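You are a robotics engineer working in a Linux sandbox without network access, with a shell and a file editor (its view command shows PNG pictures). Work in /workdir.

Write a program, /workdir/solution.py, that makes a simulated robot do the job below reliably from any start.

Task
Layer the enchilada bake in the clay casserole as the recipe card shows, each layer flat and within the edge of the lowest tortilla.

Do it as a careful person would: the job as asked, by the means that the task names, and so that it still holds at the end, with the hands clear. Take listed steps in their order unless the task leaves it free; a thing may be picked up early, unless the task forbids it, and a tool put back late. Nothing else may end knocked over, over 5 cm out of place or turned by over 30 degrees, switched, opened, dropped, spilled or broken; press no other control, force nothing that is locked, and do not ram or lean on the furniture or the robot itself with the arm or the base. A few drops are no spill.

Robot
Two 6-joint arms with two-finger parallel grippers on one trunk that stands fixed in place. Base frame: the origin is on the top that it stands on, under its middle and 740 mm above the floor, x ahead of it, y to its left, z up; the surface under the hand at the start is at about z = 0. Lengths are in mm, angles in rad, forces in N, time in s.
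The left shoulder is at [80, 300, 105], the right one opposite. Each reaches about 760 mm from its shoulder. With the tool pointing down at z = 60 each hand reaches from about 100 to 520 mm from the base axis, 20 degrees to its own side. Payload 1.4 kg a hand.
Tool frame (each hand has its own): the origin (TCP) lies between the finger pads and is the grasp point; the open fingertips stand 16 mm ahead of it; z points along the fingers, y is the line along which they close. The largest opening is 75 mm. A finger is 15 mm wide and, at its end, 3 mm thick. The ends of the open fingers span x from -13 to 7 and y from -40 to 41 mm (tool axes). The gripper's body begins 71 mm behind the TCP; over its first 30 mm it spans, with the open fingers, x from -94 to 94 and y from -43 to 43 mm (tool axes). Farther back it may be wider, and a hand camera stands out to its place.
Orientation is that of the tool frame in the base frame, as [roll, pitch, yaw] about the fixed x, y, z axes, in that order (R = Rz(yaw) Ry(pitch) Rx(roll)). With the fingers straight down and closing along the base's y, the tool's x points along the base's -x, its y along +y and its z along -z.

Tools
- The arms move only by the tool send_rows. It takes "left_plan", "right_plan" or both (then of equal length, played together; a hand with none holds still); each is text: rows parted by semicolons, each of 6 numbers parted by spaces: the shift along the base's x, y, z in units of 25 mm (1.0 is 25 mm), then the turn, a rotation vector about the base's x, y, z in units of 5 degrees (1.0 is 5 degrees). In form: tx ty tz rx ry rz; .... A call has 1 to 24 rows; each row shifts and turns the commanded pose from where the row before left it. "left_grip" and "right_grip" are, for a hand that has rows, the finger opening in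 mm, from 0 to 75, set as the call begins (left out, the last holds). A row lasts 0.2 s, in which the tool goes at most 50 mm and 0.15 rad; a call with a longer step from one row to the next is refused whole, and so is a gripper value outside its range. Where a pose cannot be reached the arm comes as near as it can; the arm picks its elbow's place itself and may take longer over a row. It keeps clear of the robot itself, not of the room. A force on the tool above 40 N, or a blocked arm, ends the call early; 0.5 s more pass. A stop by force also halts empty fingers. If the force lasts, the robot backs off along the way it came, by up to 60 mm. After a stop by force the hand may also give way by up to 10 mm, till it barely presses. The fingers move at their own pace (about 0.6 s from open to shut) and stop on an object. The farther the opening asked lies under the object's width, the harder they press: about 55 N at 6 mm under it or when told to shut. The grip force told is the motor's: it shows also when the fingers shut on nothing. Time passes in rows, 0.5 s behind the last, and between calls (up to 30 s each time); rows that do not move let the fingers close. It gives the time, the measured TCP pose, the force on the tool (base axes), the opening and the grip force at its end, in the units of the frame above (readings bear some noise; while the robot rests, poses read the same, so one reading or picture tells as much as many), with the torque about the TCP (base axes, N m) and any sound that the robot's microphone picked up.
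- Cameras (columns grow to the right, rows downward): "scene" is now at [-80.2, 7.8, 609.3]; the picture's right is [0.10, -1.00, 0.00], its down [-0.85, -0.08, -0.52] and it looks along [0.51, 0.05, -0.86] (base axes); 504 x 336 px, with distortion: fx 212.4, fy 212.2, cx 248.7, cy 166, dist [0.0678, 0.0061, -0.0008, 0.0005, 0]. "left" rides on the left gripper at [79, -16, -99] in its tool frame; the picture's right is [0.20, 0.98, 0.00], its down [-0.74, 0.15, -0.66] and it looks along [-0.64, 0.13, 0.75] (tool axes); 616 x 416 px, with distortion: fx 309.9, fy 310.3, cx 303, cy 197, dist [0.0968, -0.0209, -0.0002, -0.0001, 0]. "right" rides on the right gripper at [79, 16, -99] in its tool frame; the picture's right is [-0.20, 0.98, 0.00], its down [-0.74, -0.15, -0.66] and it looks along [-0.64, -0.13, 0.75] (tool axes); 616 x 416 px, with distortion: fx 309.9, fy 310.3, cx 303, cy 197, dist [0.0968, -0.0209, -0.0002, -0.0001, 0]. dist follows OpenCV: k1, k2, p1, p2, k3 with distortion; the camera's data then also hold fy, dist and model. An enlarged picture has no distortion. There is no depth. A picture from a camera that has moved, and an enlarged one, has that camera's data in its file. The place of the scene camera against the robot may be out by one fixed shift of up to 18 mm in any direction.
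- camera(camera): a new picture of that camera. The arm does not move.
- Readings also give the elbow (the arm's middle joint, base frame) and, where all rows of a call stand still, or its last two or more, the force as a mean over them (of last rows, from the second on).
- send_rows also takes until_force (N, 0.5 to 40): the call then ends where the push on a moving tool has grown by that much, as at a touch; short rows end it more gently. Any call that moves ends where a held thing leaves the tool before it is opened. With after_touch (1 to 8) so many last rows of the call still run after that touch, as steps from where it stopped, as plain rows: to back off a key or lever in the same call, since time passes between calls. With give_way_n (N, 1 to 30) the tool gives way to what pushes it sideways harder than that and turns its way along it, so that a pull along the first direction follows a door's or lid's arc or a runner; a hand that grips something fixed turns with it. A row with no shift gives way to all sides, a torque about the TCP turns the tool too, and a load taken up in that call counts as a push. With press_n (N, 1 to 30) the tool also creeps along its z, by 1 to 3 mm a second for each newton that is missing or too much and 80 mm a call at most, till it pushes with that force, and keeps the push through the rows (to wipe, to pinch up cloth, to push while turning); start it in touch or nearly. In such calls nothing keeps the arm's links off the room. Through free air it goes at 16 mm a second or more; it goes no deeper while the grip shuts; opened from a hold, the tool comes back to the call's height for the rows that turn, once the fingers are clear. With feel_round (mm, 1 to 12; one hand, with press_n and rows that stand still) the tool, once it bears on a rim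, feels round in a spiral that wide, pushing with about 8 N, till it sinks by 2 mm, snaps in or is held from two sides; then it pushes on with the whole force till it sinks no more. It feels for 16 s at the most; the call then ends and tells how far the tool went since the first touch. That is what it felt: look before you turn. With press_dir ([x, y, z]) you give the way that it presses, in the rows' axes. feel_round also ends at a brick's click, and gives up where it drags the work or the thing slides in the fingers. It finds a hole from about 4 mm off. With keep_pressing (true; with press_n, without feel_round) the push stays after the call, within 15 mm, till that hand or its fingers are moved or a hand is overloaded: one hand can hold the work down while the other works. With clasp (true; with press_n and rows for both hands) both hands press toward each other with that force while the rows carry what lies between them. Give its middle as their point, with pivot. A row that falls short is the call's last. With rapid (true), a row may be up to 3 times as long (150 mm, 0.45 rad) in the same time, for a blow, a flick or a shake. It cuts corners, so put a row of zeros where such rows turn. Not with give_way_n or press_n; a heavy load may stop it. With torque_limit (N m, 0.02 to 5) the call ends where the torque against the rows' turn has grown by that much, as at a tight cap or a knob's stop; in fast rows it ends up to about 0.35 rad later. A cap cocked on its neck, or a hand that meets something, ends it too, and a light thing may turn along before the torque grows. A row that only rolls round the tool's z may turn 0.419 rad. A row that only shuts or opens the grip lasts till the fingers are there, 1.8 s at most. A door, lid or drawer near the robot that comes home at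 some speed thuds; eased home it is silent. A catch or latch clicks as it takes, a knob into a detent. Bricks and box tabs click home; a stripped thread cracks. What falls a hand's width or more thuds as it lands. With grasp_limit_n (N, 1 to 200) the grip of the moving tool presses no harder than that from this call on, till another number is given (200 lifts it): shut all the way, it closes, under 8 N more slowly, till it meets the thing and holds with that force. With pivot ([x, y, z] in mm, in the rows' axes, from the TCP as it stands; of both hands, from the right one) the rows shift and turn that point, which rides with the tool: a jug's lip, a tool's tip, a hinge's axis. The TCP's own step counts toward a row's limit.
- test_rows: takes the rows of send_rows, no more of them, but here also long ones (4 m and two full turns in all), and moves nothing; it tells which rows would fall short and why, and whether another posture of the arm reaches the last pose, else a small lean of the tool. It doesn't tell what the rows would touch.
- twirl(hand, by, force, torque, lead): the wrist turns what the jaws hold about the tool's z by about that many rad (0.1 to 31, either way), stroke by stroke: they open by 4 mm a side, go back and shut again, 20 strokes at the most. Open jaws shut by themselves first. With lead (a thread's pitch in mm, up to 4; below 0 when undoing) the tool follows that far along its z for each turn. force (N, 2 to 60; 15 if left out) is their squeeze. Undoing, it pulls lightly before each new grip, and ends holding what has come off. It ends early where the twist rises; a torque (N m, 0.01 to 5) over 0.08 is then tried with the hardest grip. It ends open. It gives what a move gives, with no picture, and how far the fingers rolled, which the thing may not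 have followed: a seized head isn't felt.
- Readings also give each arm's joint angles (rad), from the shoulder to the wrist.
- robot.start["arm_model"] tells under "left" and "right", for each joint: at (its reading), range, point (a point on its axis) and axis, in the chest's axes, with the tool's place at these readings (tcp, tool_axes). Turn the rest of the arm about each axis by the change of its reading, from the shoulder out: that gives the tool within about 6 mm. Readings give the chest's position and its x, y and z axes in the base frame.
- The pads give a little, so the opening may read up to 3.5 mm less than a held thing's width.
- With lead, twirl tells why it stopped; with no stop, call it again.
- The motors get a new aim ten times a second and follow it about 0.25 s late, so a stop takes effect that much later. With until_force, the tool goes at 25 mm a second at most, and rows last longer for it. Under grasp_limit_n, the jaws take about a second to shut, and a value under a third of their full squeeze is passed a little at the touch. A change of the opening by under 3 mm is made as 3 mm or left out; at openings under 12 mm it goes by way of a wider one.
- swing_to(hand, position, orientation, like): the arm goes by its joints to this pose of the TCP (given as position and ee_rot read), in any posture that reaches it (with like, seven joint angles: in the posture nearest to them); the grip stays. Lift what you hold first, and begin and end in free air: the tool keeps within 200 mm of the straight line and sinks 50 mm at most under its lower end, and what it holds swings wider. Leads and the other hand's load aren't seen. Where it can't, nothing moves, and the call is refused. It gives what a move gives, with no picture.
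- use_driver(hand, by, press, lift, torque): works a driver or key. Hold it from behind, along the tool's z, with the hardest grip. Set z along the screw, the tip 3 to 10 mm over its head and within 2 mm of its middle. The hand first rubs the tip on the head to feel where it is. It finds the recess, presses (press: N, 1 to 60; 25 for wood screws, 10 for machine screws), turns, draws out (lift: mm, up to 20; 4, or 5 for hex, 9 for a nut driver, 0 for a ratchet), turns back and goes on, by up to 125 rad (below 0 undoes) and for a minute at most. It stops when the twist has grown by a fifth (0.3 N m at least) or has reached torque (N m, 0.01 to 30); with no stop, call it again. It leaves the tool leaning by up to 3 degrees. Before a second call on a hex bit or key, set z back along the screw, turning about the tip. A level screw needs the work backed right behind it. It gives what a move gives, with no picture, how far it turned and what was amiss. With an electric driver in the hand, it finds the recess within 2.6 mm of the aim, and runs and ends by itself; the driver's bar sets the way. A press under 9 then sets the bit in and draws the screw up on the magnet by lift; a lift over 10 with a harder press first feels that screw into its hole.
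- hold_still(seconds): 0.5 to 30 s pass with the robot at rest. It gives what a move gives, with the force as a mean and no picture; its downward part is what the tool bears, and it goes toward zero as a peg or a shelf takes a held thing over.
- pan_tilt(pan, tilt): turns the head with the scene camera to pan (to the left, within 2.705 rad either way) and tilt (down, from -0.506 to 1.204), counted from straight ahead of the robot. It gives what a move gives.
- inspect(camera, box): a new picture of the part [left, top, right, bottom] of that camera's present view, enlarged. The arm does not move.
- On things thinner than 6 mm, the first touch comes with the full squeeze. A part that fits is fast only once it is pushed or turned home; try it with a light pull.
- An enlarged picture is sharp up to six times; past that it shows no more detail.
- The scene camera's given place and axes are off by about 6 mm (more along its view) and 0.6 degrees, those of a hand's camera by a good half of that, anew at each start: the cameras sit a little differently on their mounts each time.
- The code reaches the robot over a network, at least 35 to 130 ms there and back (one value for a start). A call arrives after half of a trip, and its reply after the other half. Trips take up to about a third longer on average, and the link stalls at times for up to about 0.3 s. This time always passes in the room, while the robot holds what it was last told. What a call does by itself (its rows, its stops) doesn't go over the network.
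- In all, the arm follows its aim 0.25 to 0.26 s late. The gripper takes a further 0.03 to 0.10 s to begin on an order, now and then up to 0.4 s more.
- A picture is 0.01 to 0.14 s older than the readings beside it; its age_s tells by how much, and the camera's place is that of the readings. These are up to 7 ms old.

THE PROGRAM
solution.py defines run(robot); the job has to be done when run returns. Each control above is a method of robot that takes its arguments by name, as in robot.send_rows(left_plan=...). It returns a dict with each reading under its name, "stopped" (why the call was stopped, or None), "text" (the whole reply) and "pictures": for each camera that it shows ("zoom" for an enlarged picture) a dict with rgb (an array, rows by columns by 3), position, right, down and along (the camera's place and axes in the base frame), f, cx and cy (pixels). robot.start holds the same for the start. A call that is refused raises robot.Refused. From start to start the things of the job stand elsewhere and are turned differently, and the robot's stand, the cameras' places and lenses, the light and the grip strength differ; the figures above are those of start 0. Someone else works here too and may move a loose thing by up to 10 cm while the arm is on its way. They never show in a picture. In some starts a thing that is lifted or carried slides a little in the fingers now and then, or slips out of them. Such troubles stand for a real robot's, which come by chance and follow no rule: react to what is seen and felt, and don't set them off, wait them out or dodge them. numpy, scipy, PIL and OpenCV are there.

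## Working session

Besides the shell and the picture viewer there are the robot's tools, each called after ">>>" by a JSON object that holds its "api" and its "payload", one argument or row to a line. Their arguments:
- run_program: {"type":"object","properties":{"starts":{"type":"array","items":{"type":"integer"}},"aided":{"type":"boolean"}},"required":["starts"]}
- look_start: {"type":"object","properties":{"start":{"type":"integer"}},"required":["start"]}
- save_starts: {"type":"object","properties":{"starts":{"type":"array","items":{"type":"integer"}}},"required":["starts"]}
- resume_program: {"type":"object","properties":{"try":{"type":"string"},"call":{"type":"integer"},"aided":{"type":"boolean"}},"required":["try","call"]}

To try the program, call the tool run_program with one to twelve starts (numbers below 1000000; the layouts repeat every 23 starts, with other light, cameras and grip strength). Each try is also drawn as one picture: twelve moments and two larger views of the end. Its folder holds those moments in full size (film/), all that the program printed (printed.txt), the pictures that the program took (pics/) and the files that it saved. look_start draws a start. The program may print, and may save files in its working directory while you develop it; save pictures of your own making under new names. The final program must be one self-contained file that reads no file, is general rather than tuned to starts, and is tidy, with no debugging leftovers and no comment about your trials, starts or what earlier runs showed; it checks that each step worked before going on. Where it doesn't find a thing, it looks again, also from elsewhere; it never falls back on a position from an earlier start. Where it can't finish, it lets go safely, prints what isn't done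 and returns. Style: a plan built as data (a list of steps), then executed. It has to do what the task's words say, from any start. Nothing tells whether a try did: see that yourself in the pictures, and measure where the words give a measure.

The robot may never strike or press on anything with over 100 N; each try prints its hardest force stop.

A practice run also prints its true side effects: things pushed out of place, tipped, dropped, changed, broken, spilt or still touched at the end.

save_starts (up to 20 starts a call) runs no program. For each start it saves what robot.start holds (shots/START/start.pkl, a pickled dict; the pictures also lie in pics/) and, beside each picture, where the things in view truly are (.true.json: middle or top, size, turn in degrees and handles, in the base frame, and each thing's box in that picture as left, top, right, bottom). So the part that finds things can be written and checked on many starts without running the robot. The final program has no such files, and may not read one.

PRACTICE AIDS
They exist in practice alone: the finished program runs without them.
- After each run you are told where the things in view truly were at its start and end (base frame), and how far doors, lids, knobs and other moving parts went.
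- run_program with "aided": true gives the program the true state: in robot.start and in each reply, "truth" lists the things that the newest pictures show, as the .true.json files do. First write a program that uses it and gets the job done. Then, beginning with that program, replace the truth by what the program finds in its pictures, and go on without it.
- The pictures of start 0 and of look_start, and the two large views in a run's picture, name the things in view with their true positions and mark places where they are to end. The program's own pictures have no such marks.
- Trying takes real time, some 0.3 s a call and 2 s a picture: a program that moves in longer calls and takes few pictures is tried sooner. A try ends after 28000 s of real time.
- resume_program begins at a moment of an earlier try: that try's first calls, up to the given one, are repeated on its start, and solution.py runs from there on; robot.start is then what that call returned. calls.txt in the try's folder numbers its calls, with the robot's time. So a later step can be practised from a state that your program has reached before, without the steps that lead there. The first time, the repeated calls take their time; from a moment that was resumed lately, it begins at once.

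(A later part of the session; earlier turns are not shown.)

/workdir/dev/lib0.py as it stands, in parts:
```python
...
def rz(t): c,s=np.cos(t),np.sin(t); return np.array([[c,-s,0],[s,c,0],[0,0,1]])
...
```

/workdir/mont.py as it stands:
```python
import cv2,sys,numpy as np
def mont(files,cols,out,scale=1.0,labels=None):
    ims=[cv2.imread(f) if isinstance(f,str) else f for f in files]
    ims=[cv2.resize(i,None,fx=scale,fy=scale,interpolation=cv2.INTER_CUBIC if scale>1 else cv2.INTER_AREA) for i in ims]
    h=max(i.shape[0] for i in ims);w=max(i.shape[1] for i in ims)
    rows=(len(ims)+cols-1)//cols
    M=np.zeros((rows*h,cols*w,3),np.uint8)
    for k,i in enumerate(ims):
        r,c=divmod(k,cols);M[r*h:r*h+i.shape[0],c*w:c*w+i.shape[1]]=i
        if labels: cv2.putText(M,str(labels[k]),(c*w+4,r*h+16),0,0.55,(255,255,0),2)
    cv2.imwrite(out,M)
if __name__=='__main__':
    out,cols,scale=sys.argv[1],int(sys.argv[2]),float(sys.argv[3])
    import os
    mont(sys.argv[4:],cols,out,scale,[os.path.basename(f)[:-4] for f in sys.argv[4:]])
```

>>> {"api": "run_program", "payload": {
  "starts": [5,19,31,0],
  "aided": true
}}

```text
start 5: the program ran to its end; ended at 100 s after 71 calls; force stops 0; side effects: none; picture: runs/007_start5/film.png
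truly, at the start (base frame, mm): sauced tortilla middle [233.0, 364.0, 19.0], its own corners [[275.0, 310.0, 18.0], [288.0, 407.0, 19.0], [191.0, 419.0, 19.0], [179.0, 322.0, 19.0]], 100% lying open; sauced tortilla middle [254.0, 529.0, 19.0], its own corners [[318.0, 504.0, 19.0], [279.0, 593.0, 19.0], [189.0, 554.0, 19.0], [229.0, 464.0, 19.0]], 100% lying open; sauced tortilla middle [391.0, 428.0, 19.0], its own corners [[459.0, 440.0, 19.0], [379.0, 495.0, 19.0], [324.0, 417.0, 19.0], [402.0, 359.0, 19.0]], 100% lying open; cheese slice middle [223.0, -76.0, 19.0], its own corners [[267.0, -109.0, 19.0], [256.0, -31.0, 19.0], [178.0, -42.0, 19.0], [189.0, -121.0, 19.0]], 100% lying open; cheese slice middle [241.0, -207.0, 19.0], its own corners [[295.0, -219.0, 19.0], [253.0, -153.0, 19.0], [186.0, -194.0, 19.0], [228.0, -262.0, 19.0]], 100% lying open; cheese slice middle [260.0, -337.0, 19.0], its own corners [[315.0, -326.0, 19.0], [249.0, -283.0, 19.0], [205.0, -348.0, 19.0], [270.0, -393.0, 19.0]], 100% lying open; mushroom slice middle [456.0, -140.0, 13.0], turned 132.0 degrees; mushroom slice middle [541.0, -303.0, 13.0], turned 151.0 degrees; mushroom slice middle [621.0, -233.0, 5.0], turned 110.0 degrees; onion slice middle [397.0, -317.0, 13.0], turned 38.0 degrees; onion slice middle [391.0, -48.0, 5.0], turned -44.0 degrees; onion slice middle [488.0, -414.0, 5.0], turned -14.0 degrees; jalapeno ring middle [495.0, -15.0, 5.0], turned -86.0 degrees; jalapeno ring middle [480.0, -68.0, 5.0], turned -84.0 degrees; jalapeno ring middle [454.0, -341.0, 13.0], turned -58.0 degrees; clay casserole middle [298.0, 135.0, 22.0], turned -95.0 degrees
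truly, at the end (base frame, mm): sauced tortilla middle [233.0, 364.0, 19.0], its own corners [[275.0, 310.0, 18.0], [288.0, 407.0, 19.0], [191.0, 419.0, 19.0], [179.0, 322.0, 19.0]], 100% lying open; sauced tortilla middle [254.0, 529.0, 19.0], its own corners [[318.0, 504.0, 19.0], [279.0, 593.0, 19.0], [189.0, 554.0, 19.0], [229.0, 464.0, 19.0]], 100% lying open; sauced tortilla middle [391.0, 428.0, 19.0], its own corners [[459.0, 440.0, 19.0], [379.0, 495.0, 19.0], [324.0, 417.0, 19.0], [402.0, 359.0, 19.0]], 100% lying open; cheese slice middle [223.0, -76.0, 19.0], its own corners [[267.0, -109.0, 19.0], [256.0, -31.0, 19.0], [178.0, -42.0, 19.0], [189.0, -121.0, 19.0]], 100% lying open; cheese slice middle [241.0, -207.0, 19.0], its own corners [[295.0, -219.0, 19.0], [253.0, -153.0, 19.0], [186.0, -194.0, 19.0], [228.0, -262.0, 19.0]], 100% lying open; cheese slice middle [260.0, -337.0, 19.0], its own corners [[315.0, -326.0, 19.0], [249.0, -283.0, 19.0], [205.0, -348.0, 19.0], [270.0, -393.0, 19.0]], 100% lying open; mushroom slice middle [456.0, -140.0, 13.0], turned 132.0 degrees; mushroom slice middle [541.0, -303.0, 13.0], turned 151.0 degrees; mushroom slice middle [621.0, -233.0, 5.0], turned 110.0 degrees; onion slice middle [397.0, -317.0, 13.0], turned 38.0 degrees; onion slice middle [391.0, -48.0, 5.0], turned -44.0 degrees; onion slice middle [488.0, -414.0, 5.0], turned -14.0 degrees; jalapeno ring middle [495.0, -15.0, 5.0], turned -86.0 degrees; jalapeno ring middle [480.0, -68.0, 5.0], turned -84.0 degrees; jalapeno ring middle [454.0, -341.0, 13.0], turned -58.0 degrees; clay casserole middle [298.0, 135.0, 22.0], turned -95.0 degrees
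 [-2.8  3.2 -0.7] rot-cmd [0.8 0.1 0.6] F [-2.5, 1.7, -3.7] w 75.0 0.1
 t 32.8 p [238.4 528.3 137.8] p-cmd [ 1.6 -0.1  0.2] rot-cmd [-0.4  0.1 -0.7] F [1.6, 2.9, 2.9] w 75.0 0.0
 t 38.0 p [297.5 136.2 129.8] p-cmd [ 0.4  1.7 -1.5] rot-cmd [ 0.1 -0.4  0.7] F [-0.6, 0.6, 0.5] w 75.0 0.1
 t 39.5 p [282.3 123.5 108.4] p-cmd [ 1.7  2.4 -0.6] rot-cmd [ 0.7 -0.  -0. ] F [4.5, -3.0, 2.5] w 75.0 0.0
 t 41.8 p [260.8 362.5 134.1] p-cmd [ 1.3 -1.2  0. ] rot-cmd [-0.1 -0.5  0.2] F [2.4, -0.5, 2.4] w 75.0 0.0
 t 43.7 p [273.8 539.3 133.3] p-cmd [-2.6 -3.8 -3. ] rot-cmd [-0.5 -0.1  0.1] F [-1.6, -2.8, -0.6] w 75.0 0.1
 t 46.6 p [207.8 375.5 135.2] p-cmd [1.8 1.5 0.6] rot-cmd [-0.1 -0.2 -0.1] F [0.1, 2.3, 0.2] w 75.0 0.0
 t 50.1 p [ 514.2 -327.2  121.3] p-cmd [-4.   1.4  3.6] rot-cmd [ 0.4  0.1 -0.5] F [-9.0, 0.0, -3.3] w 75.0 0.0
 t 52.5 p [ 242.6 -204.6  133.1] p-cmd [ 3.5  0.6 -0.1] rot-cmd [-0.3 -0.4  0.2] F [4.4, 2.4, 2.2] w 75.0 0.0
 t 56.5 p [ 399.8 -322.5  103. ] p-cmd [0.1 1.8 0.1] rot-cmd [0.2 0.3 0.8] F [-0.3, 0.4, -0.8] w 75.0 0.1
 t 59.8 p [ 239.4 -346.8  110.2] p-cmd [-0.1 -0.1 -1.1] rot-cmd [-0.4  0.1  0. ] F [-4.5, 1.7, -2.6] w 75.0 0.1
 t 62.1 p [ 234.  -321.7  131.5] p-cmd [ 0.4 -0.9  0.7] rot-cmd [-0.6  0.4  0.3] F [1.5, -1.9, 2.2] w 75.0 0.1
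 t 65.4 p [209.  -78.6 132.4] p-cmd [-0.4  0.9 -0.6] rot-cmd [ 0.5  0.3 -0.5] F [-1.7, -3.8, -3.2] w 75.0 0.1
 t 69.4 p [ 471.6 -324.4  123.5] p-cmd [-3.2  3.8  0.9] rot-cmd [0.1 0.4 0.9] F [1.2, -0.4, 1.7] w 75.0 0.0
 t 71.9 p [ 432.3 -137.3  126.6] p-cmd [ 1.2 -1.4  1.7] rot-cmd [-0.1 -0.5 -0.5] F [-2.3, -1.5, -2.6] w 75.0 0.0
 t 73.6 p [ 473.4 -314.6  127.2] p-cmd [-0.3  1.2  1.4] rot-cmd [ 0.3 -0.4 -0.2] F [-4.1, 0.8, -1.1] w 75.0 0.0
 t 76.3 p [456.  -47.4 117.8] p-cmd [-1.4 -1.   5.6] rot-cmd [ 0.4 -0.4  0.3] F [3.3, 1.8, 2.1] w 75.0 0.1
 t 81.4 p [208.4 -86.  143.9] p-cmd [ 3.2  1.4 -1.5] rot-cmd [ 0.1 -0.3 -0.6] F [0.7, 4.5, 2.6] w 75.0 0.1
 t 85.5 p [ 236.6 -320.5  148.5] p-cmd [-0.4 -0.   1. ] rot-cmd [-0.6  0.2  0.7] F [3.8, 0.4, 2.8] w 75.0 0.0
 t 87.9 p [ 264.8 -318.1   97.1] p-cmd [-0.   1.7  2.7] rot-cmd [ 0.5 -0.1 -0.8] F [-1.2, -1.6, -0.1] w 75.0 0.0
 t 90.7 p [470.5 -68.5 150.9] p-cmd [-0.4  0.6  4.7] rot-cmd [ 0.4 -0.3  0.5] F [-7.9, -5.4, -4.3] w 75.0 0.1
 t 93.6 p [ 270.4 -339.5  137.9] p-cmd [ 1.1 -2.2  0.5] rot-cmd [-0.6  0.4  0.3] F [2.0, 0.3, 2.4] w 75.0 0.1
 t 96.5 p [398.3 -43.9  88.6] p-cmd [-0.3 -4.6  1.8] rot-cmd [-0.2 -0.5  0.1] F [-4.9, -4.0, -1.4] w 75.0 0.0
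real 180.4961757659912

start 19: the program ran to its end; ended at 95 s after 71 calls; force stops 0; side effects: none; picture: runs/007_start19/film.png
truly, at the start (base frame, mm): sauced tortilla middle [225.0, 250.0, 19.0], its own corners [[267.0, 197.0, 18.0], [279.0, 293.0, 19.0], [182.0, 305.0, 19.0], [170.0, 208.0, 19.0]], 100% lying open; sauced tortilla middle [244.0, 415.0, 19.0], its own corners [[308.0, 391.0, 19.0], [268.0, 479.0, 19.0], [179.0, 440.0, 19.0], [219.0, 350.0, 19.0]], 100% lying open; sauced tortilla middle [381.0, 316.0, 19.0], its own corners [[450.0, 328.0, 19.0], [369.0, 383.0, 19.0], [315.0, 303.0, 19.0], [394.0, 247.0, 19.0]], 100% lying open; cheese slice middle [265.0, -200.0, 19.0], its own corners [[300.0, -244.0, 19.0], [308.0, -165.0, 19.0], [230.0, -156.0, 19.0], [221.0, -236.0, 19.0]], 100% lying open; cheese slice middle [251.0, -332.0, 19.0], its own corners [[300.0, -357.0, 19.0], [276.0, -282.0, 19.0], [201.0, -306.0, 19.0], [225.0, -382.0, 19.0]], 100% lying open; cheese slice middle [237.0, -463.0, 19.0], its own corners [[293.0, -466.0, 19.0], [240.0, -408.0, 19.0], [181.0, -460.0, 19.0], [233.0, -519.0, 19.0]], 100% lying open; mushroom slice middle [443.0, -221.0, 13.0], turned -2.0 degrees; mushroom slice middle [386.0, -123.0, 5.0], turned -92.0 degrees; mushroom slice middle [414.0, -399.0, 13.0], turned -83.0 degrees; onion slice middle [492.0, -2.0, 5.0], turned 117.0 degrees; onion slice middle [406.0, -496.0, 5.0], turned 128.0 degrees; onion slice middle [474.0, -359.0, 13.0], turned 112.0 degrees; jalapeno ring middle [522.0, -353.0, 13.0], turned 84.0 degrees; jalapeno ring middle [660.0, -354.0, 5.0], turned -146.0 degrees; jalapeno ring middle [628.0, -463.0, 5.0], turned -7.0 degrees; clay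 casserole middle [336.0, 25.0, 22.0], turned -93.0 degrees
truly, at the end (base frame, mm): sauced tortilla middle [225.0, 250.0, 19.0], its own corners [[267.0, 197.0, 18.0], [279.0, 293.0, 19.0], [182.0, 305.0, 19.0], [170.0, 208.0, 19.0]], 100% lying open; sauced tortilla middle [244.0, 415.0, 19.0], its own corners [[308.0, 391.0, 19.0], [268.0, 479.0, 19.0], [179.0, 440.0, 19.0], [219.0, 350.0, 19.0]], 100% lying open; sauced tortilla middle [381.0, 316.0, 19.0], its own corners [[450.0, 328.0, 19.0], [369.0, 383.0, 19.0], [315.0, 303.0, 19.0], [394.0, 247.0, 19.0]], 100% lying open; cheese slice middle [265.0, -200.0, 19.0], its own corners [[300.0, -244.0, 19.0], [308.0, -165.0, 19.0], [230.0, -156.0, 19.0], [221.0, -236.0, 19.0]], 100% lying open; cheese slice middle [251.0, -332.0, 19.0], its own corners [[300.0, -357.0, 19.0], [276.0, -282.0, 19.0], [201.0, -306.0, 19.0], [225.0, -382.0, 19.0]], 100% lying open; cheese slice middle [237.0, -463.0, 19.0], its own corners [[293.0, -466.0, 19.0], [240.0, -408.0, 19.0], [181.0, -460.0, 19.0], [233.0, -519.0, 19.0]], 100% lying open; mushroom slice middle [443.0, -221.0, 13.0], turned -2.0 degrees; mushroom slice middle [386.0, -123.0, 5.0], turned -92.0 degrees; mushroom slice middle [414.0, -399.0, 13.0], turned -83.0 degrees; onion slice middle [492.0, -2.0, 5.0], turned 117.0 degrees; onion slice middle [406.0, -496.0, 5.0], turned 128.0 degrees; onion slice middle [474.0, -359.0, 13.0], turned 112.0 degrees; jalapeno ring middle [522.0, -353.0, 13.0], turned 84.0 degrees; jalapeno ring middle [660.0, -354.0, 5.0], turned -146.0 degrees; jalapeno ring middle [628.0, -463.0, 5.0], turned -7.0 degrees; clay casserole middle [336.0, 25.0, 22.0], turned -93.0 degrees
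.4  3.5  0.7] rot-cmd [0.3 0.2 0.2] F [-2.6, 0.1, -1.3] w 75.0 0.1
 t 28.9 p [240.7 230.6  93.6] p-cmd [ 3.4  0.3 -1.5] rot-cmd [ 0.3 -0.2  0.5] F [3.4, -0.2, 1.7] w 75.0 0.0
 t 33.4 p [234.8 280.1 136.3] p-cmd [0.2 0.2 1.4] rot-cmd [ 0.2  0.  -0.6] F [-0.9, -0.6, 1.4] w 75.0 0.1
 t 37.5 p [242.7 242.2 121.8] p-cmd [-1.7  0.6 -1.4] rot-cmd [-0.3  0.2  0.7] F [-1.1, 3.0, -3.9] w 75.0 0.1
 t 40.8 p [387.3 330.  129.4] p-cmd [-5.1 -2.  -1.4] rot-cmd [ 0.5  0.5 -0.5] F [-2.7, -0.6, -0.2] w 75.0 0.1
 t 45.1 p [306.2  43.5 125.4] p-cmd [0.1 0.4 5.8] rot-cmd [-0.7 -0.1  0.7] F [1.9, -0.7, 2.1] w 75.0 0.0
 t 49.0 p [238.2 406.1  91.6] p-cmd [1.8 0.5 0. ] rot-cmd [ 0.3 -0.3 -0.7] F [-0.5, -0.6, 0.9] w 75.0 0.0
 t 52.3 p [ 400.2 -373.7   97. ] p-cmd [3.4 1.9 4.6] rot-cmd [ 0.1 -1.4 -0.4] F [3.6, 0.8, 2.3] w 75.0 0.0
 t 54.1 p [ 238.8 -330.4   86.7] p-cmd [0.5 0.4 1. ] rot-cmd [0.2 0.3 0.4] F [2.7, -2.1, 2.4] w 75.0 0.0
 t 57.2 p [ 254.2 -306.9  113.8] p-cmd [-1.6 -0.5 -1.6] rot-cmd [-0.7 -0.   0.7] F [-0.3, 1.3, -0.3] w 75.0 0.1
 t 59.6 p [ 468.7 -197.3  128.3] p-cmd [-1.9 -1.1  3.4] rot-cmd [-0.2 -0.1 -0.7] F [-8.1, -3.0, -3.8] w 75.0 0.1
 t 61.3 p [ 440.5 -382.3  110.8] p-cmd [ 0.8  3.9 -1.1] rot-cmd [ 0.6  0.7 -0.2] F [7.7, -0.6, 3.0] w 75.0 0.0
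 t 63.6 p [ 360.2 -101.4  106.5] p-cmd [ 1.4 -2.9  2.6] rot-cmd [-0.1 -0.6  0.1] F [-4.3, -3.3, -1.9] w 75.0 0.0
 t 66.1 p [ 492.9 -354.5  125.9] p-cmd [ 0.5  2.7 -3.5] rot-cmd [ 0.7  0.7 -0.2] F [8.5, -0.3, 2.5] w 75.0 0.0
 t 68.9 p [ 255.6 -201.9   93.8] p-cmd [ 0.6 -3.1  0.3] rot-cmd [-0.1 -0.  -0.8] F [1.2, -1.5, -0.5] w 75.0 0.1
 t 72.6 p [ 276.3 -328.5  135.5] p-cmd [-1.6  0.1 -1.3] rot-cmd [-0.4  0.   0.7] F [-3.7, 0.6, -4.0] w 75.0 0.0
 t 74.3 p [ 440.1 -236.8  122.4] p-cmd [-0.9 -0.3  1.8] rot-cmd [ 0.5 -0.5 -0.7] F [-8.0, -2.5, -2.9] w 75.0 0.0
 t 77.2 p [ 399.4 -408.1  140.4] p-cmd [ 0.8  2.8 -0.7] rot-cmd [0.5 0.6 1.2] F [4.4, 0.6, 2.7] w 75.0 0.1
 t 82.2 p [ 288.4 -204.8  131.4] p-cmd [-0.4 -1.7 -0.3] rot-cmd [-0.  -0.5 -0.9] F [0.0, -1.4, -0.3] w 75.0 0.1
 t 85.5 p [361.  -95.7 101.2] p-cmd [-0.2 -1.2 -2.3] rot-cmd [-0.3  0.7  0.4] F [5.2, 1.2, 1.6] w 75.0 0.0
 t 88.4 p [ 439.7 -235.4   90.1] p-cmd [-1.7  1.   1.8] rot-cmd [-0.1 -0.5 -0.1] F [-5.6, -0.4, -1.8] w 75.0 0.1
 t 90.9 p [ 431.2 -411.5   89.1] p-cmd [-0.5  1.4 -1.6] rot-cmd [0.1 0.9 0.9] F [7.5, 0.3, 0.3] w 75.0 0.1
 t 93.2 p [ 254.3 -220.1  122.4] p-cmd [ 1.8 -2.2 -0.8] rot-cmd [-0.3 -0.5 -0.1] F [4.0, 0.2, 1.3] w 75.0 0.1
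real 168.41621589660645

start 31: the program ran to its end; ended at 81 s after 71 calls; force stops 0; side effects: none; picture: runs/007_start31/film.png
truly, at the start (base frame, mm): sauced tortilla middle [271.0, 275.0, 19.0], its own corners [[316.0, 224.0, 18.0], [323.0, 321.0, 19.0], [225.0, 328.0, 19.0], [219.0, 230.0, 19.0]], 100% lying open; sauced tortilla middle [282.0, 441.0, 19.0], its own corners [[348.0, 420.0, 19.0], [303.0, 506.0, 19.0], [216.0, 462.0, 19.0], [261.0, 375.0, 19.0]], 100% lying open; sauced tortilla middle [424.0, 348.0, 19.0], its own corners [[492.0, 364.0, 19.0], [409.0, 414.0, 19.0], [358.0, 333.0, 19.0], [440.0, 280.0, 19.0]], 100% lying open; cheese slice middle [278.0, -163.0, 19.0], its own corners [[314.0, -205.0, 19.0], [320.0, -127.0, 19.0], [241.0, -121.0, 19.0], [235.0, -200.0, 19.0]], 100% lying open; cheese slice middle [268.0, -295.0, 19.0], its own corners [[319.0, -318.0, 19.0], [292.0, -245.0, 19.0], [217.0, -271.0, 19.0], [244.0, -346.0, 19.0]], 100% lying open; cheese slice middle [259.0, -426.0, 19.0], its own corners [[316.0, -427.0, 19.0], [260.0, -371.0, 19.0], [204.0, -425.0, 19.0], [258.0, -483.0, 19.0]], 100% lying open; mushroom slice middle [416.0, -196.0, 12.0], turned 31.0 degrees; mushroom slice middle [421.0, -133.0, 5.0], turned 75.0 degrees; onion slice middle [635.0, -268.0, 5.0], turned -114.0 degrees; onion slice middle [417.0, -419.0, 13.0], turned 112.0 degrees; onion slice middle [564.0, -304.0, 11.0], turned -142.0 degrees; jalapeno ring middle [624.0, -424.0, 5.0], turned 122.0 degrees; jalapeno ring middle [494.0, -301.0, 13.0], turned -13.0 degrees; jalapeno ring middle [453.0, -500.0, 5.0], turned -6.0 degrees; clay casserole middle [343.0, 31.0, 22.0], turned -91.0 degrees; square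 slatted rack middle [350.0, 353.0, 9.0], turned -94.0 degrees
truly, at the end (base frame, mm): sauced tortilla middle [271.0, 275.0, 19.0], its own corners [[316.0, 224.0, 18.0], [323.0, 321.0, 19.0], [225.0, 328.0, 19.0], [219.0, 230.0, 19.0]], 100% lying open; sauced tortilla middle [282.0, 441.0, 19.0], its own corners [[348.0, 420.0, 19.0], [303.0, 506.0, 19.0], [216.0, 462.0, 19.0], [261.0, 375.0, 19.0]], 100% lying open; sauced tortilla middle [424.0, 348.0, 19.0], its own corners [[492.0, 364.0, 19.0], [409.0, 414.0, 19.0], [358.0, 333.0, 19.0], [440.0, 280.0, 19.0]], 100% lying open; cheese slice middle [278.0, -163.0, 19.0], its own corners [[314.0, -205.0, 19.0], [320.0, -127.0, 19.0], [241.0, -121.0, 19.0], [235.0, -200.0, 19.0]], 100% lying open; cheese slice middle [268.0, -295.0, 19.0], its own corners [[319.0, -318.0, 19.0], [292.0, -245.0, 19.0], [217.0, -271.0, 19.0], [244.0, -346.0, 19.0]], 100% lying open; cheese slice middle [259.0, -426.0, 19.0], its own corners [[316.0, -427.0, 19.0], [260.0, -371.0, 19.0], [204.0, -425.0, 19.0], [258.0, -483.0, 19.0]], 100% lying open; mushroom slice middle [416.0, -196.0, 12.0], turned 31.0 degrees; mushroom slice middle [421.0, -133.0, 5.0], turned 75.0 degrees; mushroom slice middle [579.0, -499.0, 5.0], turned 47.0 degrees; onion slice middle [635.0, -268.0, 5.0], turned -114.0 degrees; onion slice middle [417.0, -419.0, 13.0], turned 112.0 degrees; onion slice middle [564.0, -304.0, 11.0], turned -142.0 degrees; jalapeno ring middle [624.0, -424.0, 5.0], turned 122.0 degrees; jalapeno ring middle [494.0, -301.0, 13.0], turned -13.0 degrees; jalapeno ring middle [453.0, -500.0, 5.0], turned -6.0 degrees; clay casserole middle [343.0, 31.0, 22.0], turned -91.0 degrees
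-cmd [-0.1  0.4 -0.1] F [-5.0, 3.7, -2.4] w 74.9 0.0
 t 29.6 p [279.6 458.8 128.7] p-cmd [3.2 0.5 1.9] rot-cmd [ 0.1 -0.5  0.1] F [2.6, -0.1, 1.9] w 74.9 0.1
 t 31.3 p [253.9 427.6  89.8] p-cmd [-1.2 -0.3  1. ] rot-cmd [-0.4 -0.5 -0.1] F [-3.9, -0.7, -1.2] w 74.9 0.1
 t 33.2 p [269.8 304.3  93. ] p-cmd [-1.  -0.4  0.8] rot-cmd [-0.3  0.2 -0.4] F [1.8, 1.3, 0.4] w 74.9 0.1
 t 34.4 p [287.  301.6  89.5] p-cmd [-2.3 -1.4 -1.1] rot-cmd [ 0.4 -0.3  0. ] F [-2.9, 0.1, -0.8] w 74.9 0.0
 t 35.5 p [297.  266.7 113.4] p-cmd [-1.4  1.4 -1.6] rot-cmd [ 0.1 -0.2  0.2] F [-3.3, 0.4, -1.6] w 74.9 0.0
 t 39.1 p [303.7 447.6 102.5] p-cmd [ 1.  -2.  -1.1] rot-cmd [-0.2  0.2 -0.8] F [4.8, 2.2, 2.3] w 74.9 0.0
 t 44.2 p [ 501.6 -283.1   96.8] p-cmd [ 0.4 -0.6  3.6] rot-cmd [ 0.3 -0.2  0.4] F [4.1, -0.4, 2.6] w 74.9 0.1
 t 45.9 p [ 431.2 -163.5  108.5] p-cmd [ 1.  -1.6  0.2] rot-cmd [ 0.  -0.6 -0.4] F [-7.2, -2.3, -3.0] w 74.9 0.1
 t 48.0 p [ 255.6 -311.5  130.4] p-cmd [-0.6  4.6  1. ] rot-cmd [0.4 0.5 0.3] F [0.9, 1.2, 0.9] w 74.9 0.0
 t 49.5 p [ 285.  -188.8  116.8] p-cmd [-1.3 -2.3 -3.9] rot-cmd [-0.5  0.   0.1] F [-2.4, -1.7, -3.2] w 74.9 0.0
 t 51.9 p [ 295.5 -184.   128.1] p-cmd [-0.3 -0.1 -0.8] rot-cmd [ 0.1  0.4 -0.6] F [1.1, 0.6, 1.7] w 74.9 0.1
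 t 54.3 p [334.7  59.4 121.8] p-cmd [ 2.8 -1.3  5.7] rot-cmd [ 0.5 -0.8 -0.7] F [0.6, 1.5, 0.2] w 74.9 0.0
 t 58.0 p [ 258.3 -293.4   92.1] p-cmd [-1.2 -1.2 -1. ] rot-cmd [-0.2  0.6  0.7] F [5.1, -0.2, 1.3] w 74.9 0.1
 t 59.7 p [ 292.8 -311.3   95.4] p-cmd [-0.3  0.5  0.3] rot-cmd [-0.2  0.3  0. ] F [3.3, -1.0, 2.4] w 74.9 0.0
 t 63.4 p [ 399.6 -123.6   92.3] p-cmd [-4.2 -3.4 -0.4] rot-cmd [-0.   0.5 -0.3] F [-3.7, -2.2, -1.5] w 74.9 0.0
 t 66.3 p [ 241.7 -405.1   98.5] p-cmd [ 5.  -0.7 -1.1] rot-cmd [-0.2 -0.5  0.6] F [-0.1, 0.8, -0.7] w 74.9 0.0
 t 67.8 p [ 291.4 -285.4  140.8] p-cmd [ 0.2 -0.2  0.3] rot-cmd [-0.2 -0.5  0. ] F [-5.1, -0.9, -3.4] w 74.9 0.1
 t 69.9 p [ 287.6 -192.4  123. ] p-cmd [ 0.5 -2.6  1.8] rot-cmd [-0.4  0.5 -0.8] F [3.3, 0.4, 2.4] w 74.9 0.0
 t 72.3 p [ 436.8 -118.8   93.2] p-cmd [-0.3  3.1  3.8] rot-cmd [ 0.4 -0.6  1. ] F [-1.8, 0.5, -0.4] w 74.9 0.1
 t 73.6 p [ 414.1 -132.2  132. ] p-cmd [-2.   2.8  2.2] rot-cmd [ 0.4 -0.1  0.6] F [-8.2, -3.9, -3.8] w 74.9 0.0
 t 75.1 p [358.7   7.7 127.9] p-cmd [ 3.1 -1.6  2.1] rot-cmd [-0.  -0.6  0.4] F [-2.0, -2.0, -1.6] w 74.9 0.1
 t 77.4 p [ 441.1 -112.9  113.6] p-cmd [-0.5  3.4 -2.8] rot-cmd [-0.4  1.   0.9] F [1.1, 1.4, 0.5] w 74.9 0.1
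real 152.05769610404968

start 0: the program ran to its end; ended at 93 s after 71 calls; force stops 0; side effects: none; picture: runs/007_start0/film.png
truly, at the start (base frame, mm): sauced tortilla middle [258.0, 362.0, 19.0], its own corners [[303.0, 310.0, 18.0], [311.0, 406.0, 19.0], [214.0, 415.0, 19.0], [206.0, 317.0, 19.0]], 100% lying open; sauced tortilla middle [273.0, 527.0, 19.0], its own corners [[338.0, 505.0, 19.0], [295.0, 592.0, 19.0], [207.0, 550.0, 19.0], [250.0, 461.0, 19.0]], 100% lying open; sauced tortilla middle [413.0, 432.0, 19.0], its own corners [[481.0, 447.0, 19.0], [399.0, 499.0, 19.0], [347.0, 418.0, 19.0], [428.0, 364.0, 19.0]], 100% lying open; cheese slice middle [282.0, -118.0, 19.0], its own corners [[313.0, -165.0, 19.0], [328.0, -87.0, 19.0], [251.0, -72.0, 19.0], [235.0, -150.0, 19.0]], 100% lying open; cheese slice middle [256.0, -248.0, 19.0], its own corners [[303.0, -278.0, 19.0], [285.0, -201.0, 19.0], [208.0, -218.0, 19.0], [225.0, -296.0, 19.0]], 100% lying open; cheese slice middle [230.0, -377.0, 19.0], its own corners [[286.0, -385.0, 19.0], [238.0, -323.0, 19.0], [175.0, -369.0, 19.0], [221.0, -433.0, 19.0]], 100% lying open; mushroom slice middle [544.0, -336.0, 13.0], turned 103.0 degrees; mushroom slice middle [414.0, -219.0, 13.0], turned -90.0 degrees; mushroom slice middle [414.0, -299.0, 13.0], turned -83.0 degrees; onion slice middle [511.0, -141.0, 13.0], turned -139.0 degrees; onion slice middle [596.0, -124.0, 5.0], turned 88.0 degrees; onion slice middle [498.0, -63.0, 5.0], turned -70.0 degrees; jalapeno ring middle [436.0, -59.0, 5.0], turned 172.0 degrees; jalapeno ring middle [622.0, -341.0, 5.0], turned 172.0 degrees; jalapeno ring middle [487.0, -208.0, 13.0], turned -179.0 degrees; clay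 casserole middle [352.0, 129.0, 22.0], turned -96.0 degrees
truly, at the end (base frame, mm): sauced tortilla middle [258.0, 362.0, 19.0], its own corners [[303.0, 310.0, 18.0], [311.0, 406.0, 19.0], [214.0, 415.0, 19.0], [206.0, 317.0, 19.0]], 100% lying open; sauced tortilla middle [273.0, 527.0, 19.0], its own corners [[338.0, 505.0, 19.0], [295.0, 592.0, 19.0], [207.0, 550.0, 19.0], [250.0, 461.0, 19.0]], 100% lying open; sauced tortilla middle [413.0, 432.0, 19.0], its own corners [[481.0, 447.0, 19.0], [399.0, 499.0, 19.0], [347.0, 418.0, 19.0], [428.0, 364.0, 19.0]], 100% lying open; cheese slice middle [282.0, -118.0, 19.0], its own corners [[313.0, -165.0, 19.0], [328.0, -87.0, 19.0], [251.0, -72.0, 19.0], [235.0, -150.0, 19.0]], 100% lying open; cheese slice middle [256.0, -248.0, 19.0], its own corners [[303.0, -278.0, 19.0], [285.0, -201.0, 19.0], [208.0, -218.0, 19.0], [225.0, -296.0, 19.0]], 100% lying open; cheese slice middle [230.0, -377.0, 19.0], its own corners [[286.0, -385.0, 19.0], [238.0, -323.0, 19.0], [175.0, -369.0, 19.0], [221.0, -433.0, 19.0]], 100% lying open; mushroom slice middle [544.0, -336.0, 13.0], turned 103.0 degrees; mushroom slice middle [414.0, -219.0, 13.0], turned -90.0 degrees; mushroom slice middle [414.0, -299.0, 13.0], turned -83.0 degrees; onion slice middle [511.0, -141.0, 13.0], turned -139.0 degrees; onion slice middle [596.0, -124.0, 5.0], turned 88.0 degrees; onion slice middle [498.0, -63.0, 5.0], turned -70.0 degrees; jalapeno ring middle [436.0, -59.0, 5.0], turned 172.0 degrees; jalapeno ring middle [622.0, -341.0, 5.0], turned 172.0 degrees; jalapeno ring middle [487.0, -208.0, 13.0], turned -179.0 degrees; clay casserole middle [352.0, 129.0, 22.0], turned -96.0 degrees
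.2 -1.1  0. ] rot-cmd [-0.5  0.2 -0.8] F [4.1, 1.3, 1.3] w 75.1 0.1
 t 37.7 p [349.3 143.1 113.7] p-cmd [-2.4  4.6 -2. ] rot-cmd [0.5 0.3 0.7] F [-3.9, 2.2, -2.1] w 75.1 0.1
 t 39.8 p [254.8 353.  141.6] p-cmd [ 1.4 -0.3 -1.1] rot-cmd [-0.3 -0.4 -0.8] F [3.1, -0.2, 2.6] w 75.1 0.0
 t 43.8 p [248.  521.5 121. ] p-cmd [-2.  -2.  -1.6] rot-cmd [ 0.5  0.3 -0.9] F [-3.5, -5.8, -2.3] w 75.1 0.1
 t 45.5 p [275.5 511.7 114.5] p-cmd [ 1.  -0.4 -0.8] rot-cmd [-0.8 -0.1  0.6] F [1.8, 2.5, 2.2] w 75.1 0.1
 t 46.6 p [297.8 507.8 122.7] p-cmd [-3.2 -0.4 -0.6] rot-cmd [ 0.8  0.3 -0. ] F [-6.3, -3.4, -3.0] w 75.1 0.0
 t 50.3 p [ 222.3 -365.9   92.6] p-cmd [3.7 0.2 2.6] rot-cmd [0.  0.  1.1] F [4.0, -0.6, 2.1] w 75.1 0.0
 t 52.4 p [ 381.2 -221.9   98.1] p-cmd [-3.3 -1.4  0.3] rot-cmd [ 0.3  0.3 -0. ] F [-6.6, -1.6, -3.1] w 75.1 0.1
 t 53.9 p [ 391.5 -294.2  126.8] p-cmd [-0.5  0.1 -5.9] rot-cmd [-0.3  0.9 -0.2] F [-2.1, 2.2, -2.8] w 75.1 0.0
 t 57.5 p [459.5 -67.7  89.3] p-cmd [-2.5 -2.7  1. ] rot-cmd [ 0.2  0.4 -0.2] F [-5.1, -4.5, -1.4] w 75.1 0.0
 t 61.4 p [ 242.4 -276.7  110.3] p-cmd [ 2.3 -0.2 -2.7] rot-cmd [-0.3 -0.2  0.7] F [4.5, 0.8, 1.2] w 75.1 0.0
 t 63.5 p [ 249.9 -369.5  112.4] p-cmd [-0.1 -0.3 -0.2] rot-cmd [-0.3  0.7 -0. ] F [3.2, 0.6, 1.4] w 75.1 0.1
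 t 67.8 p [361.1 111.5 119. ] p-cmd [ 0.3 -2.1  4.2] rot-cmd [-0.1 -0.4 -0.5] F [-6.7, -8.6, -4.4] w 75.1 0.0
 t 70.5 p [ 416.1 -204.5  132.7] p-cmd [ 1.6  3.4 -2.9] rot-cmd [-0.1  0.7  0.8] F [5.8, 3.2, 1.8] w 75.1 0.1
  stopped: stopped in row 15 (right hand): the arm was blocked; the commanded pose is now the measured one
 t 74.0 p [ 255.4 -357.6  147.4] p-cmd [0. 0. 0.] rot-cmd [0. 0. 0.] F [0.0, 1.5, -1.2] w 75.1 0.0
 t 76.7 p [ 411.9 -202.2  136.1] p-cmd [-4.6 -3.1 -0.1] rot-cmd [-0.2 -0.1 -1.2] F [-6.7, -1.7, -3.6] w 75.1 0.1
 t 77.8 p [ 418.8 -203.8  121.5] p-cmd [-3.3 -2.5 -0.8] rot-cmd [-0.6 -0.7 -0.9] F [-1.6, 0.2, -1.3] w 75.1 0.1
 t 80.3 p [ 210.2 -402.9  118.5] p-cmd [4.3 0.1 4. ] rot-cmd [-0.3 -0.4  1.3] F [4.4, 3.6, 3.8] w 74.8 0.0
 t 82.8 p [ 264.7 -141.2  121.1] p-cmd [-1.7 -4.5 -2.4] rot-cmd [-0.9 -1.1 -0.5] F [-2.5, -2.9, -1.7] w 75.1 0.1
 t 84.8 p [ 242.5 -357.3  149. ] p-cmd [ 1.5 -0.9  0.2] rot-cmd [-0.6 -0.3 -0.2] F [2.8, -1.9, 2.5] w 75.1 0.1
 t 87.1 p [ 303.3 -144.2  117.8] p-cmd [-2.3 -6.1 -0.2] rot-cmd [-0.4  0.2 -1. ] F [-1.1, -1.3, 0.0] w 75.1 0.1
 t 89.2 p [ 408.4 -200.4  110.5] p-cmd [-1.7 -2.7  1.4] rot-cmd [-0.3 -1.5 -0.2] F [-7.8, -2.3, -3.0] w 75.1 0.0
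real 166.22811222076416
```

```bash
cd /workdir; ls runs; tail -qn1 runs/*/printed.txt | cut -c1-100
```

```text
002_start1
004_start0
005_start13
006_start13
007_start0
007_start19
007_start31
007_start5
['Refused', '__class__', '__delattr__', '__dict__', '__dir__', '__doc__', '__eq__', '__firstlineno__
real 50.132256507873535
    {'name': 'sauced tortilla', 'centre': [355.0, 414.0, 48.0], 'top_z': 75.0, 'own_corners': [[409.
real 166.22811222076416
real 168.41621589660645
real 152.05769610404968
real 180.4961757659912
```

```bash
cd /workdir; cat > dev/cam0.py <<'E'
import numpy as np, cv2
class Cam:
    def __init__(s,pic):
        s.img=pic['rgb']; s.p=np.array(pic['position'],float)
        u,_,v=np.linalg.svd(np.array([pic['right'],pic['down'],pic['along']],float).T); s.R=u@v
        s.K=np.array([[pic['f'],0,pic['cx']],[0,pic.get('fy',pic['f']),pic['cy']],[0,0,1.]]); s.D=np.array(pic.get('dist',np.zeros(5)),float)
    def project(s,P):
        P=np.asarray(P,float); c=(P-s.p)@s.R; z=np.maximum(c[...,2],1e-3); x,y=c[...,0]/z,c[...,1]/z
        r2=np.minimum(x*x+y*y,3.0); k1,k2,p1,p2,k3=s.D; k=1+r2*(k1+r2*(k2+r2*k3))
        return np.stack([s.K[0,0]*(x*k+2*p1*x*y+p2*(r2+2*x*x))+s.K[0,2],s.K[1,1]*(y*k+p1*(r2+2*y*y)+2*p2*x*y)+s.K[1,2]],-1)
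    def rays(s,uv):
        n=cv2.undistortPointsIter(np.asarray(uv,float).reshape(-1,1,2),s.K,s.D,None,None,(3,30,1e-6)).reshape(-1,2)
        return np.c_[n,np.ones(len(n))]@s.R.T
    def ground(s,uv,z):
        d=s.rays(uv); return s.p+d*((z-s.p[2])/d[:,2])[:,None]
    def ortho(s,c,half,z,res=1.0):
        n=int(half/res); a=np.arange(-n,n+1)*res
        Y,X=np.meshgrid(c[1]-a,c[0]-a)
        uv=s.project(np.stack([X,Y,np.full_like(X,z)],-1)).astype(np.float32)
        return cv2.remap(s.img,uv[...,0],uv[...,1],cv2.INTER_LINEAR)
E
cat > an1.py <<'E'
import sys,pickle; sys.path.insert(0,'dev')
from lib0 import *; from cam0 import *
from mont import mont
from scipy.optimize import least_squares
ang=np.linspace(0,2*np.pi,48,endpoint=False); circ=np.c_[np.cos(ang),np.sin(ang),0*ang]
def pts(t):
    n=t['name'];c=np.array(t['centre'])
    if 'tortilla' in n: return c+69*circ
    if 'cheese' in n: return c+56*circ
    if 'cass' in n: return np.r_[c*[1,1,0]+[0,0,43]+100*circ,c*[1,1,0]+90*circ]
    if 'jala' in n: return np.r_[c+[0,0,5]+14*circ,c-[0,0,5]+14*circ]
    sx,sy,sz=np.array(t['size'])/2
    if 'onion' in n:
        o=np.c_[22.5*circ[:25,0],22.5*circ[:25,1]-11,0*ang[:25]]
    elif 'mush' in n: o=np.r_[np.c_[19.5*circ[:25,0],19.5*circ[:25,1]-1.5,0*ang[:25]],[[6,-18,0],[-6,-18,0]]]
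    elif 'card' in n: return None
    else: o=np.array([[sx,sy,0],[-sx,sy,0],[sx,-sy,0],[-sx,-sy,0]])
    o=o@rz(np.radians(t['yaw'])).T
    return np.r_[c+o+[0,0,sz],c+o-[0,0,sz]]
def fitpose(pic,truth,wp=0.03):
    c=Cam(pic);p0,R0=c.p.copy(),c.R.copy();H,W=c.img.shape[:2]
    T=[(pts(t),np.array(t['box'],float)) for t in truth if 'box' in t and pts(t) is not None]
    def res(x):
        c.R=Rot.from_rotvec(x[3:]).as_matrix()@R0;c.p=p0+x[:3];r=[]
        for P,b in T:
            uv=c.project(P);m=np.r_[uv.min(0),uv.max(0)]
            ok=(uv[[uv[:,0].argmin(),uv[:,1].argmin(),uv[:,0].argmax(),uv[:,1].argmax()]])
            ok=(b>np.array([0,0,0,0]))&(b<[W,H,W,H])
            if (b[[0,1]]<-15).any() or b[2]>W+15 or b[3]>H+15: ok[:]=False
            r+=list((m-b)[ok])
        return np.r_[r,x[:3]*wp,x[3:]*3]
    o=least_squares(res,np.zeros(6),loss='soft_l1',f_scale=1.0,x_scale=[1,1,1,.005,.005,.005]); r=res(o.x)
    return c,o.x,len(r)-6,np.sqrt(np.mean(r[:-6]**2)) if len(r)>6 else 0
if __name__=='__main__':
  for s in (5,19):
    L=pickle.load(open(f'runs/007_start{s}/log.pkl','rb'))
    for e in L:
        if e['cam']=='zoom': continue
        h=e['cam']; c,x,n,rms=fitpose(e['pic'],e['truth'])
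        if n<12: continue
        p=np.array(e['read'][h+'_position']);R=Rot.from_euler('xyz',e['read'][h+'_ee_rot']).as_matrix()
        dR=Rot.from_rotvec(x[3:]).as_matrix(); c0=Cam(e['pic'])
        dt=c.p+dR@(p-c0.p)-p
        print(s,h,n,'%.1f'%rms,'dcam',x[:3],'dtcp',dt,'rot(base)',np.degrees(x[3:]),'rot(tool)',np.degrees(R.T@x[3:]),np.round(np.array(e['read'][h+'_joint angles'])[[0,1,3,4,5,6]],2).tolist())
E
python3 an1.py
python3 - <<'E'
import sys,pickle; sys.path.insert(0,'/workdir/dev');sys.path.insert(0,'/workdir')
from an1 import *
ims=[]
for s,k,c,z in ((19,0,(305,325),18),(19,1,(250,-330),18),(5,1,(241,-207),18),(31,0,(350,353),18),(5,3,(298,135),43),(5,2,(471,-219),8)):
    L=[e for e in pickle.load(open(f'runs/007_start{s}/log.pkl','rb')) if e['cam']=='zoom']
    ims.append(Cam(L[k]['pic']).ortho(c,210,z,0.7)[...,::-1].copy())
mont(ims,3,'tmp/m0.png')
E
```

```text
(no output)
```

View /workdir/tmp/m0.png

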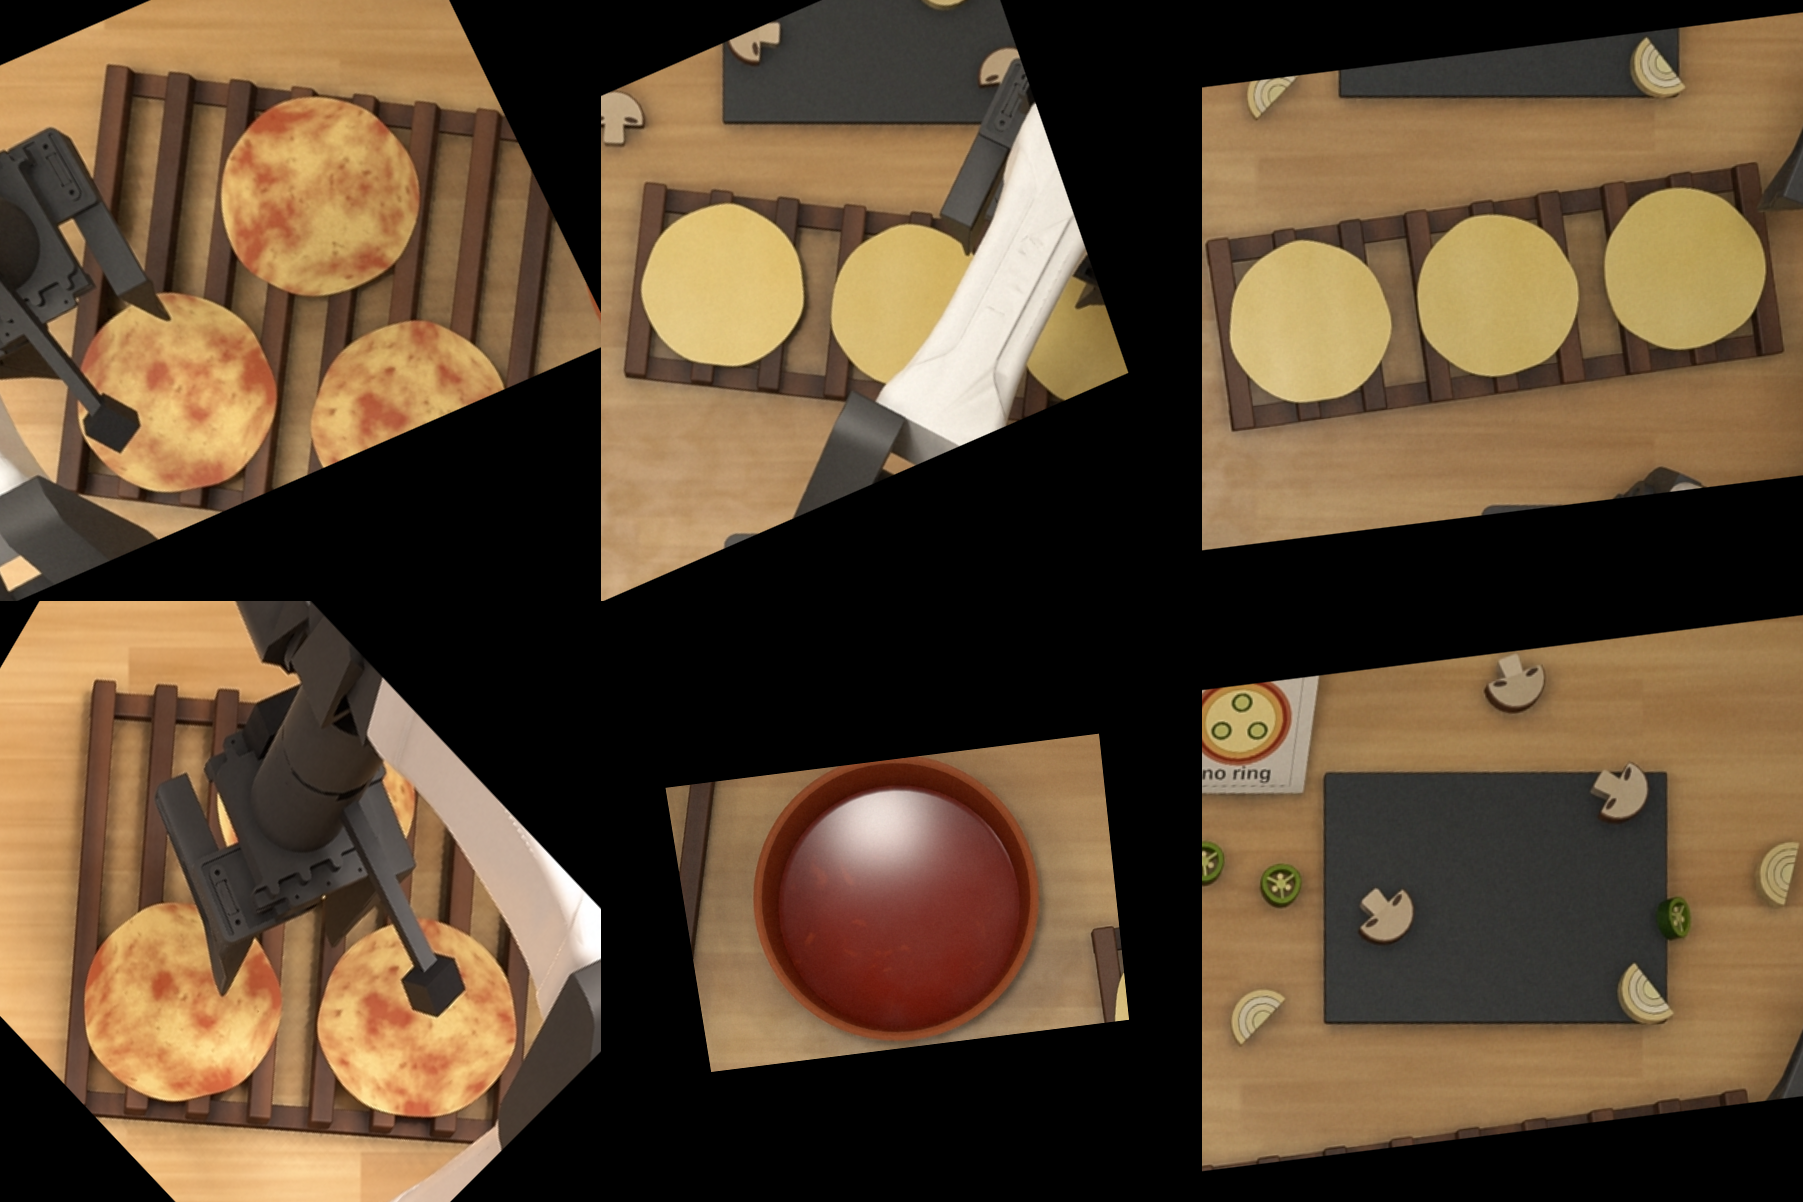

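```bash
cd /workdir; python3 - <<'E'
import pickle
L=pickle.load(open('runs/007_start5/log.pkl','rb'))
for e in L[:1]+L[17:18]:
    print(e['cam'],[(t['name'],[k for k in t if 'box' in k or 'pic' in k],t.get('box')) for t in e['truth']]); print(e['truth'][0])
E
ls runs/007_start5/pics | head -12
```

```text
left [('sauced tortilla', [], None), ('sauced tortilla', [], None), ('sauced tortilla', [], None), ('cheese slice', [], None), ('cheese slice', [], None), ('cheese slice', [], None), ('mushroom slice', [], None), ('mushroom slice', [], None), ('mushroom slice', [], None), ('onion slice', [], None), ('onion slice', [], None), ('onion slice', [], None), ('jalapeno ring', [], None), ('jalapeno ring', [], None), ('jalapeno ring', [], None), ('clay casserole', [], None)]
{'name': 'sauced tortilla', 'centre': [233.0, 364.0, 19.0], 'corners': [[165.0, 361.0, 19.0], [218.0, 296.0, 19.0], [303.0, 356.0, 19.0], [230.0, 435.0, 19.0]], 'top_z': 19.0, 'own_corners': [[275.0, 310.0, 18.0], [288.0, 407.0, 19.0], [191.0, 419.0, 19.0], [179.0, 322.0, 19.0]], 'lies_open': 1.0}
right [('sauced tortilla', [], None), ('sauced tortilla', [], None), ('sauced tortilla', [], None), ('cheese slice', [], None), ('cheese slice', [], None), ('cheese slice', [], None), ('mushroom slice', [], None), ('mushroom slice', [], None), ('mushroom slice', [], None), ('onion slice', [], None), ('onion slice', [], None), ('jalapeno ring', [], None), ('jalapeno ring', [], None), ('jalapeno ring', [], None), ('clay casserole', [], None), ('long slatted rack', [], None)]
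{'name': 'sauced tortilla', 'centre': [233.0, 364.0, 19.0], 'corners': [[165.0, 361.0, 19.0], [218.0, 296.0, 19.0], [303.0, 356.0, 19.0], [230.0, 435.0, 19.0]], 'top_z': 19.0, 'own_corners': [[275.0, 310.0, 18.0], [288.0, 407.0, 19.0], [191.0, 419.0, 19.0], [179.0, 322.0, 19.0]], 'lies_open': 1.0}
000_left.json
000_left.png
000_right.json
000_right.png
000_scene.json
000_scene.png
002_left.json
002_left.png
004_left.json
004_left.png
007_left.json
007_left.png
```

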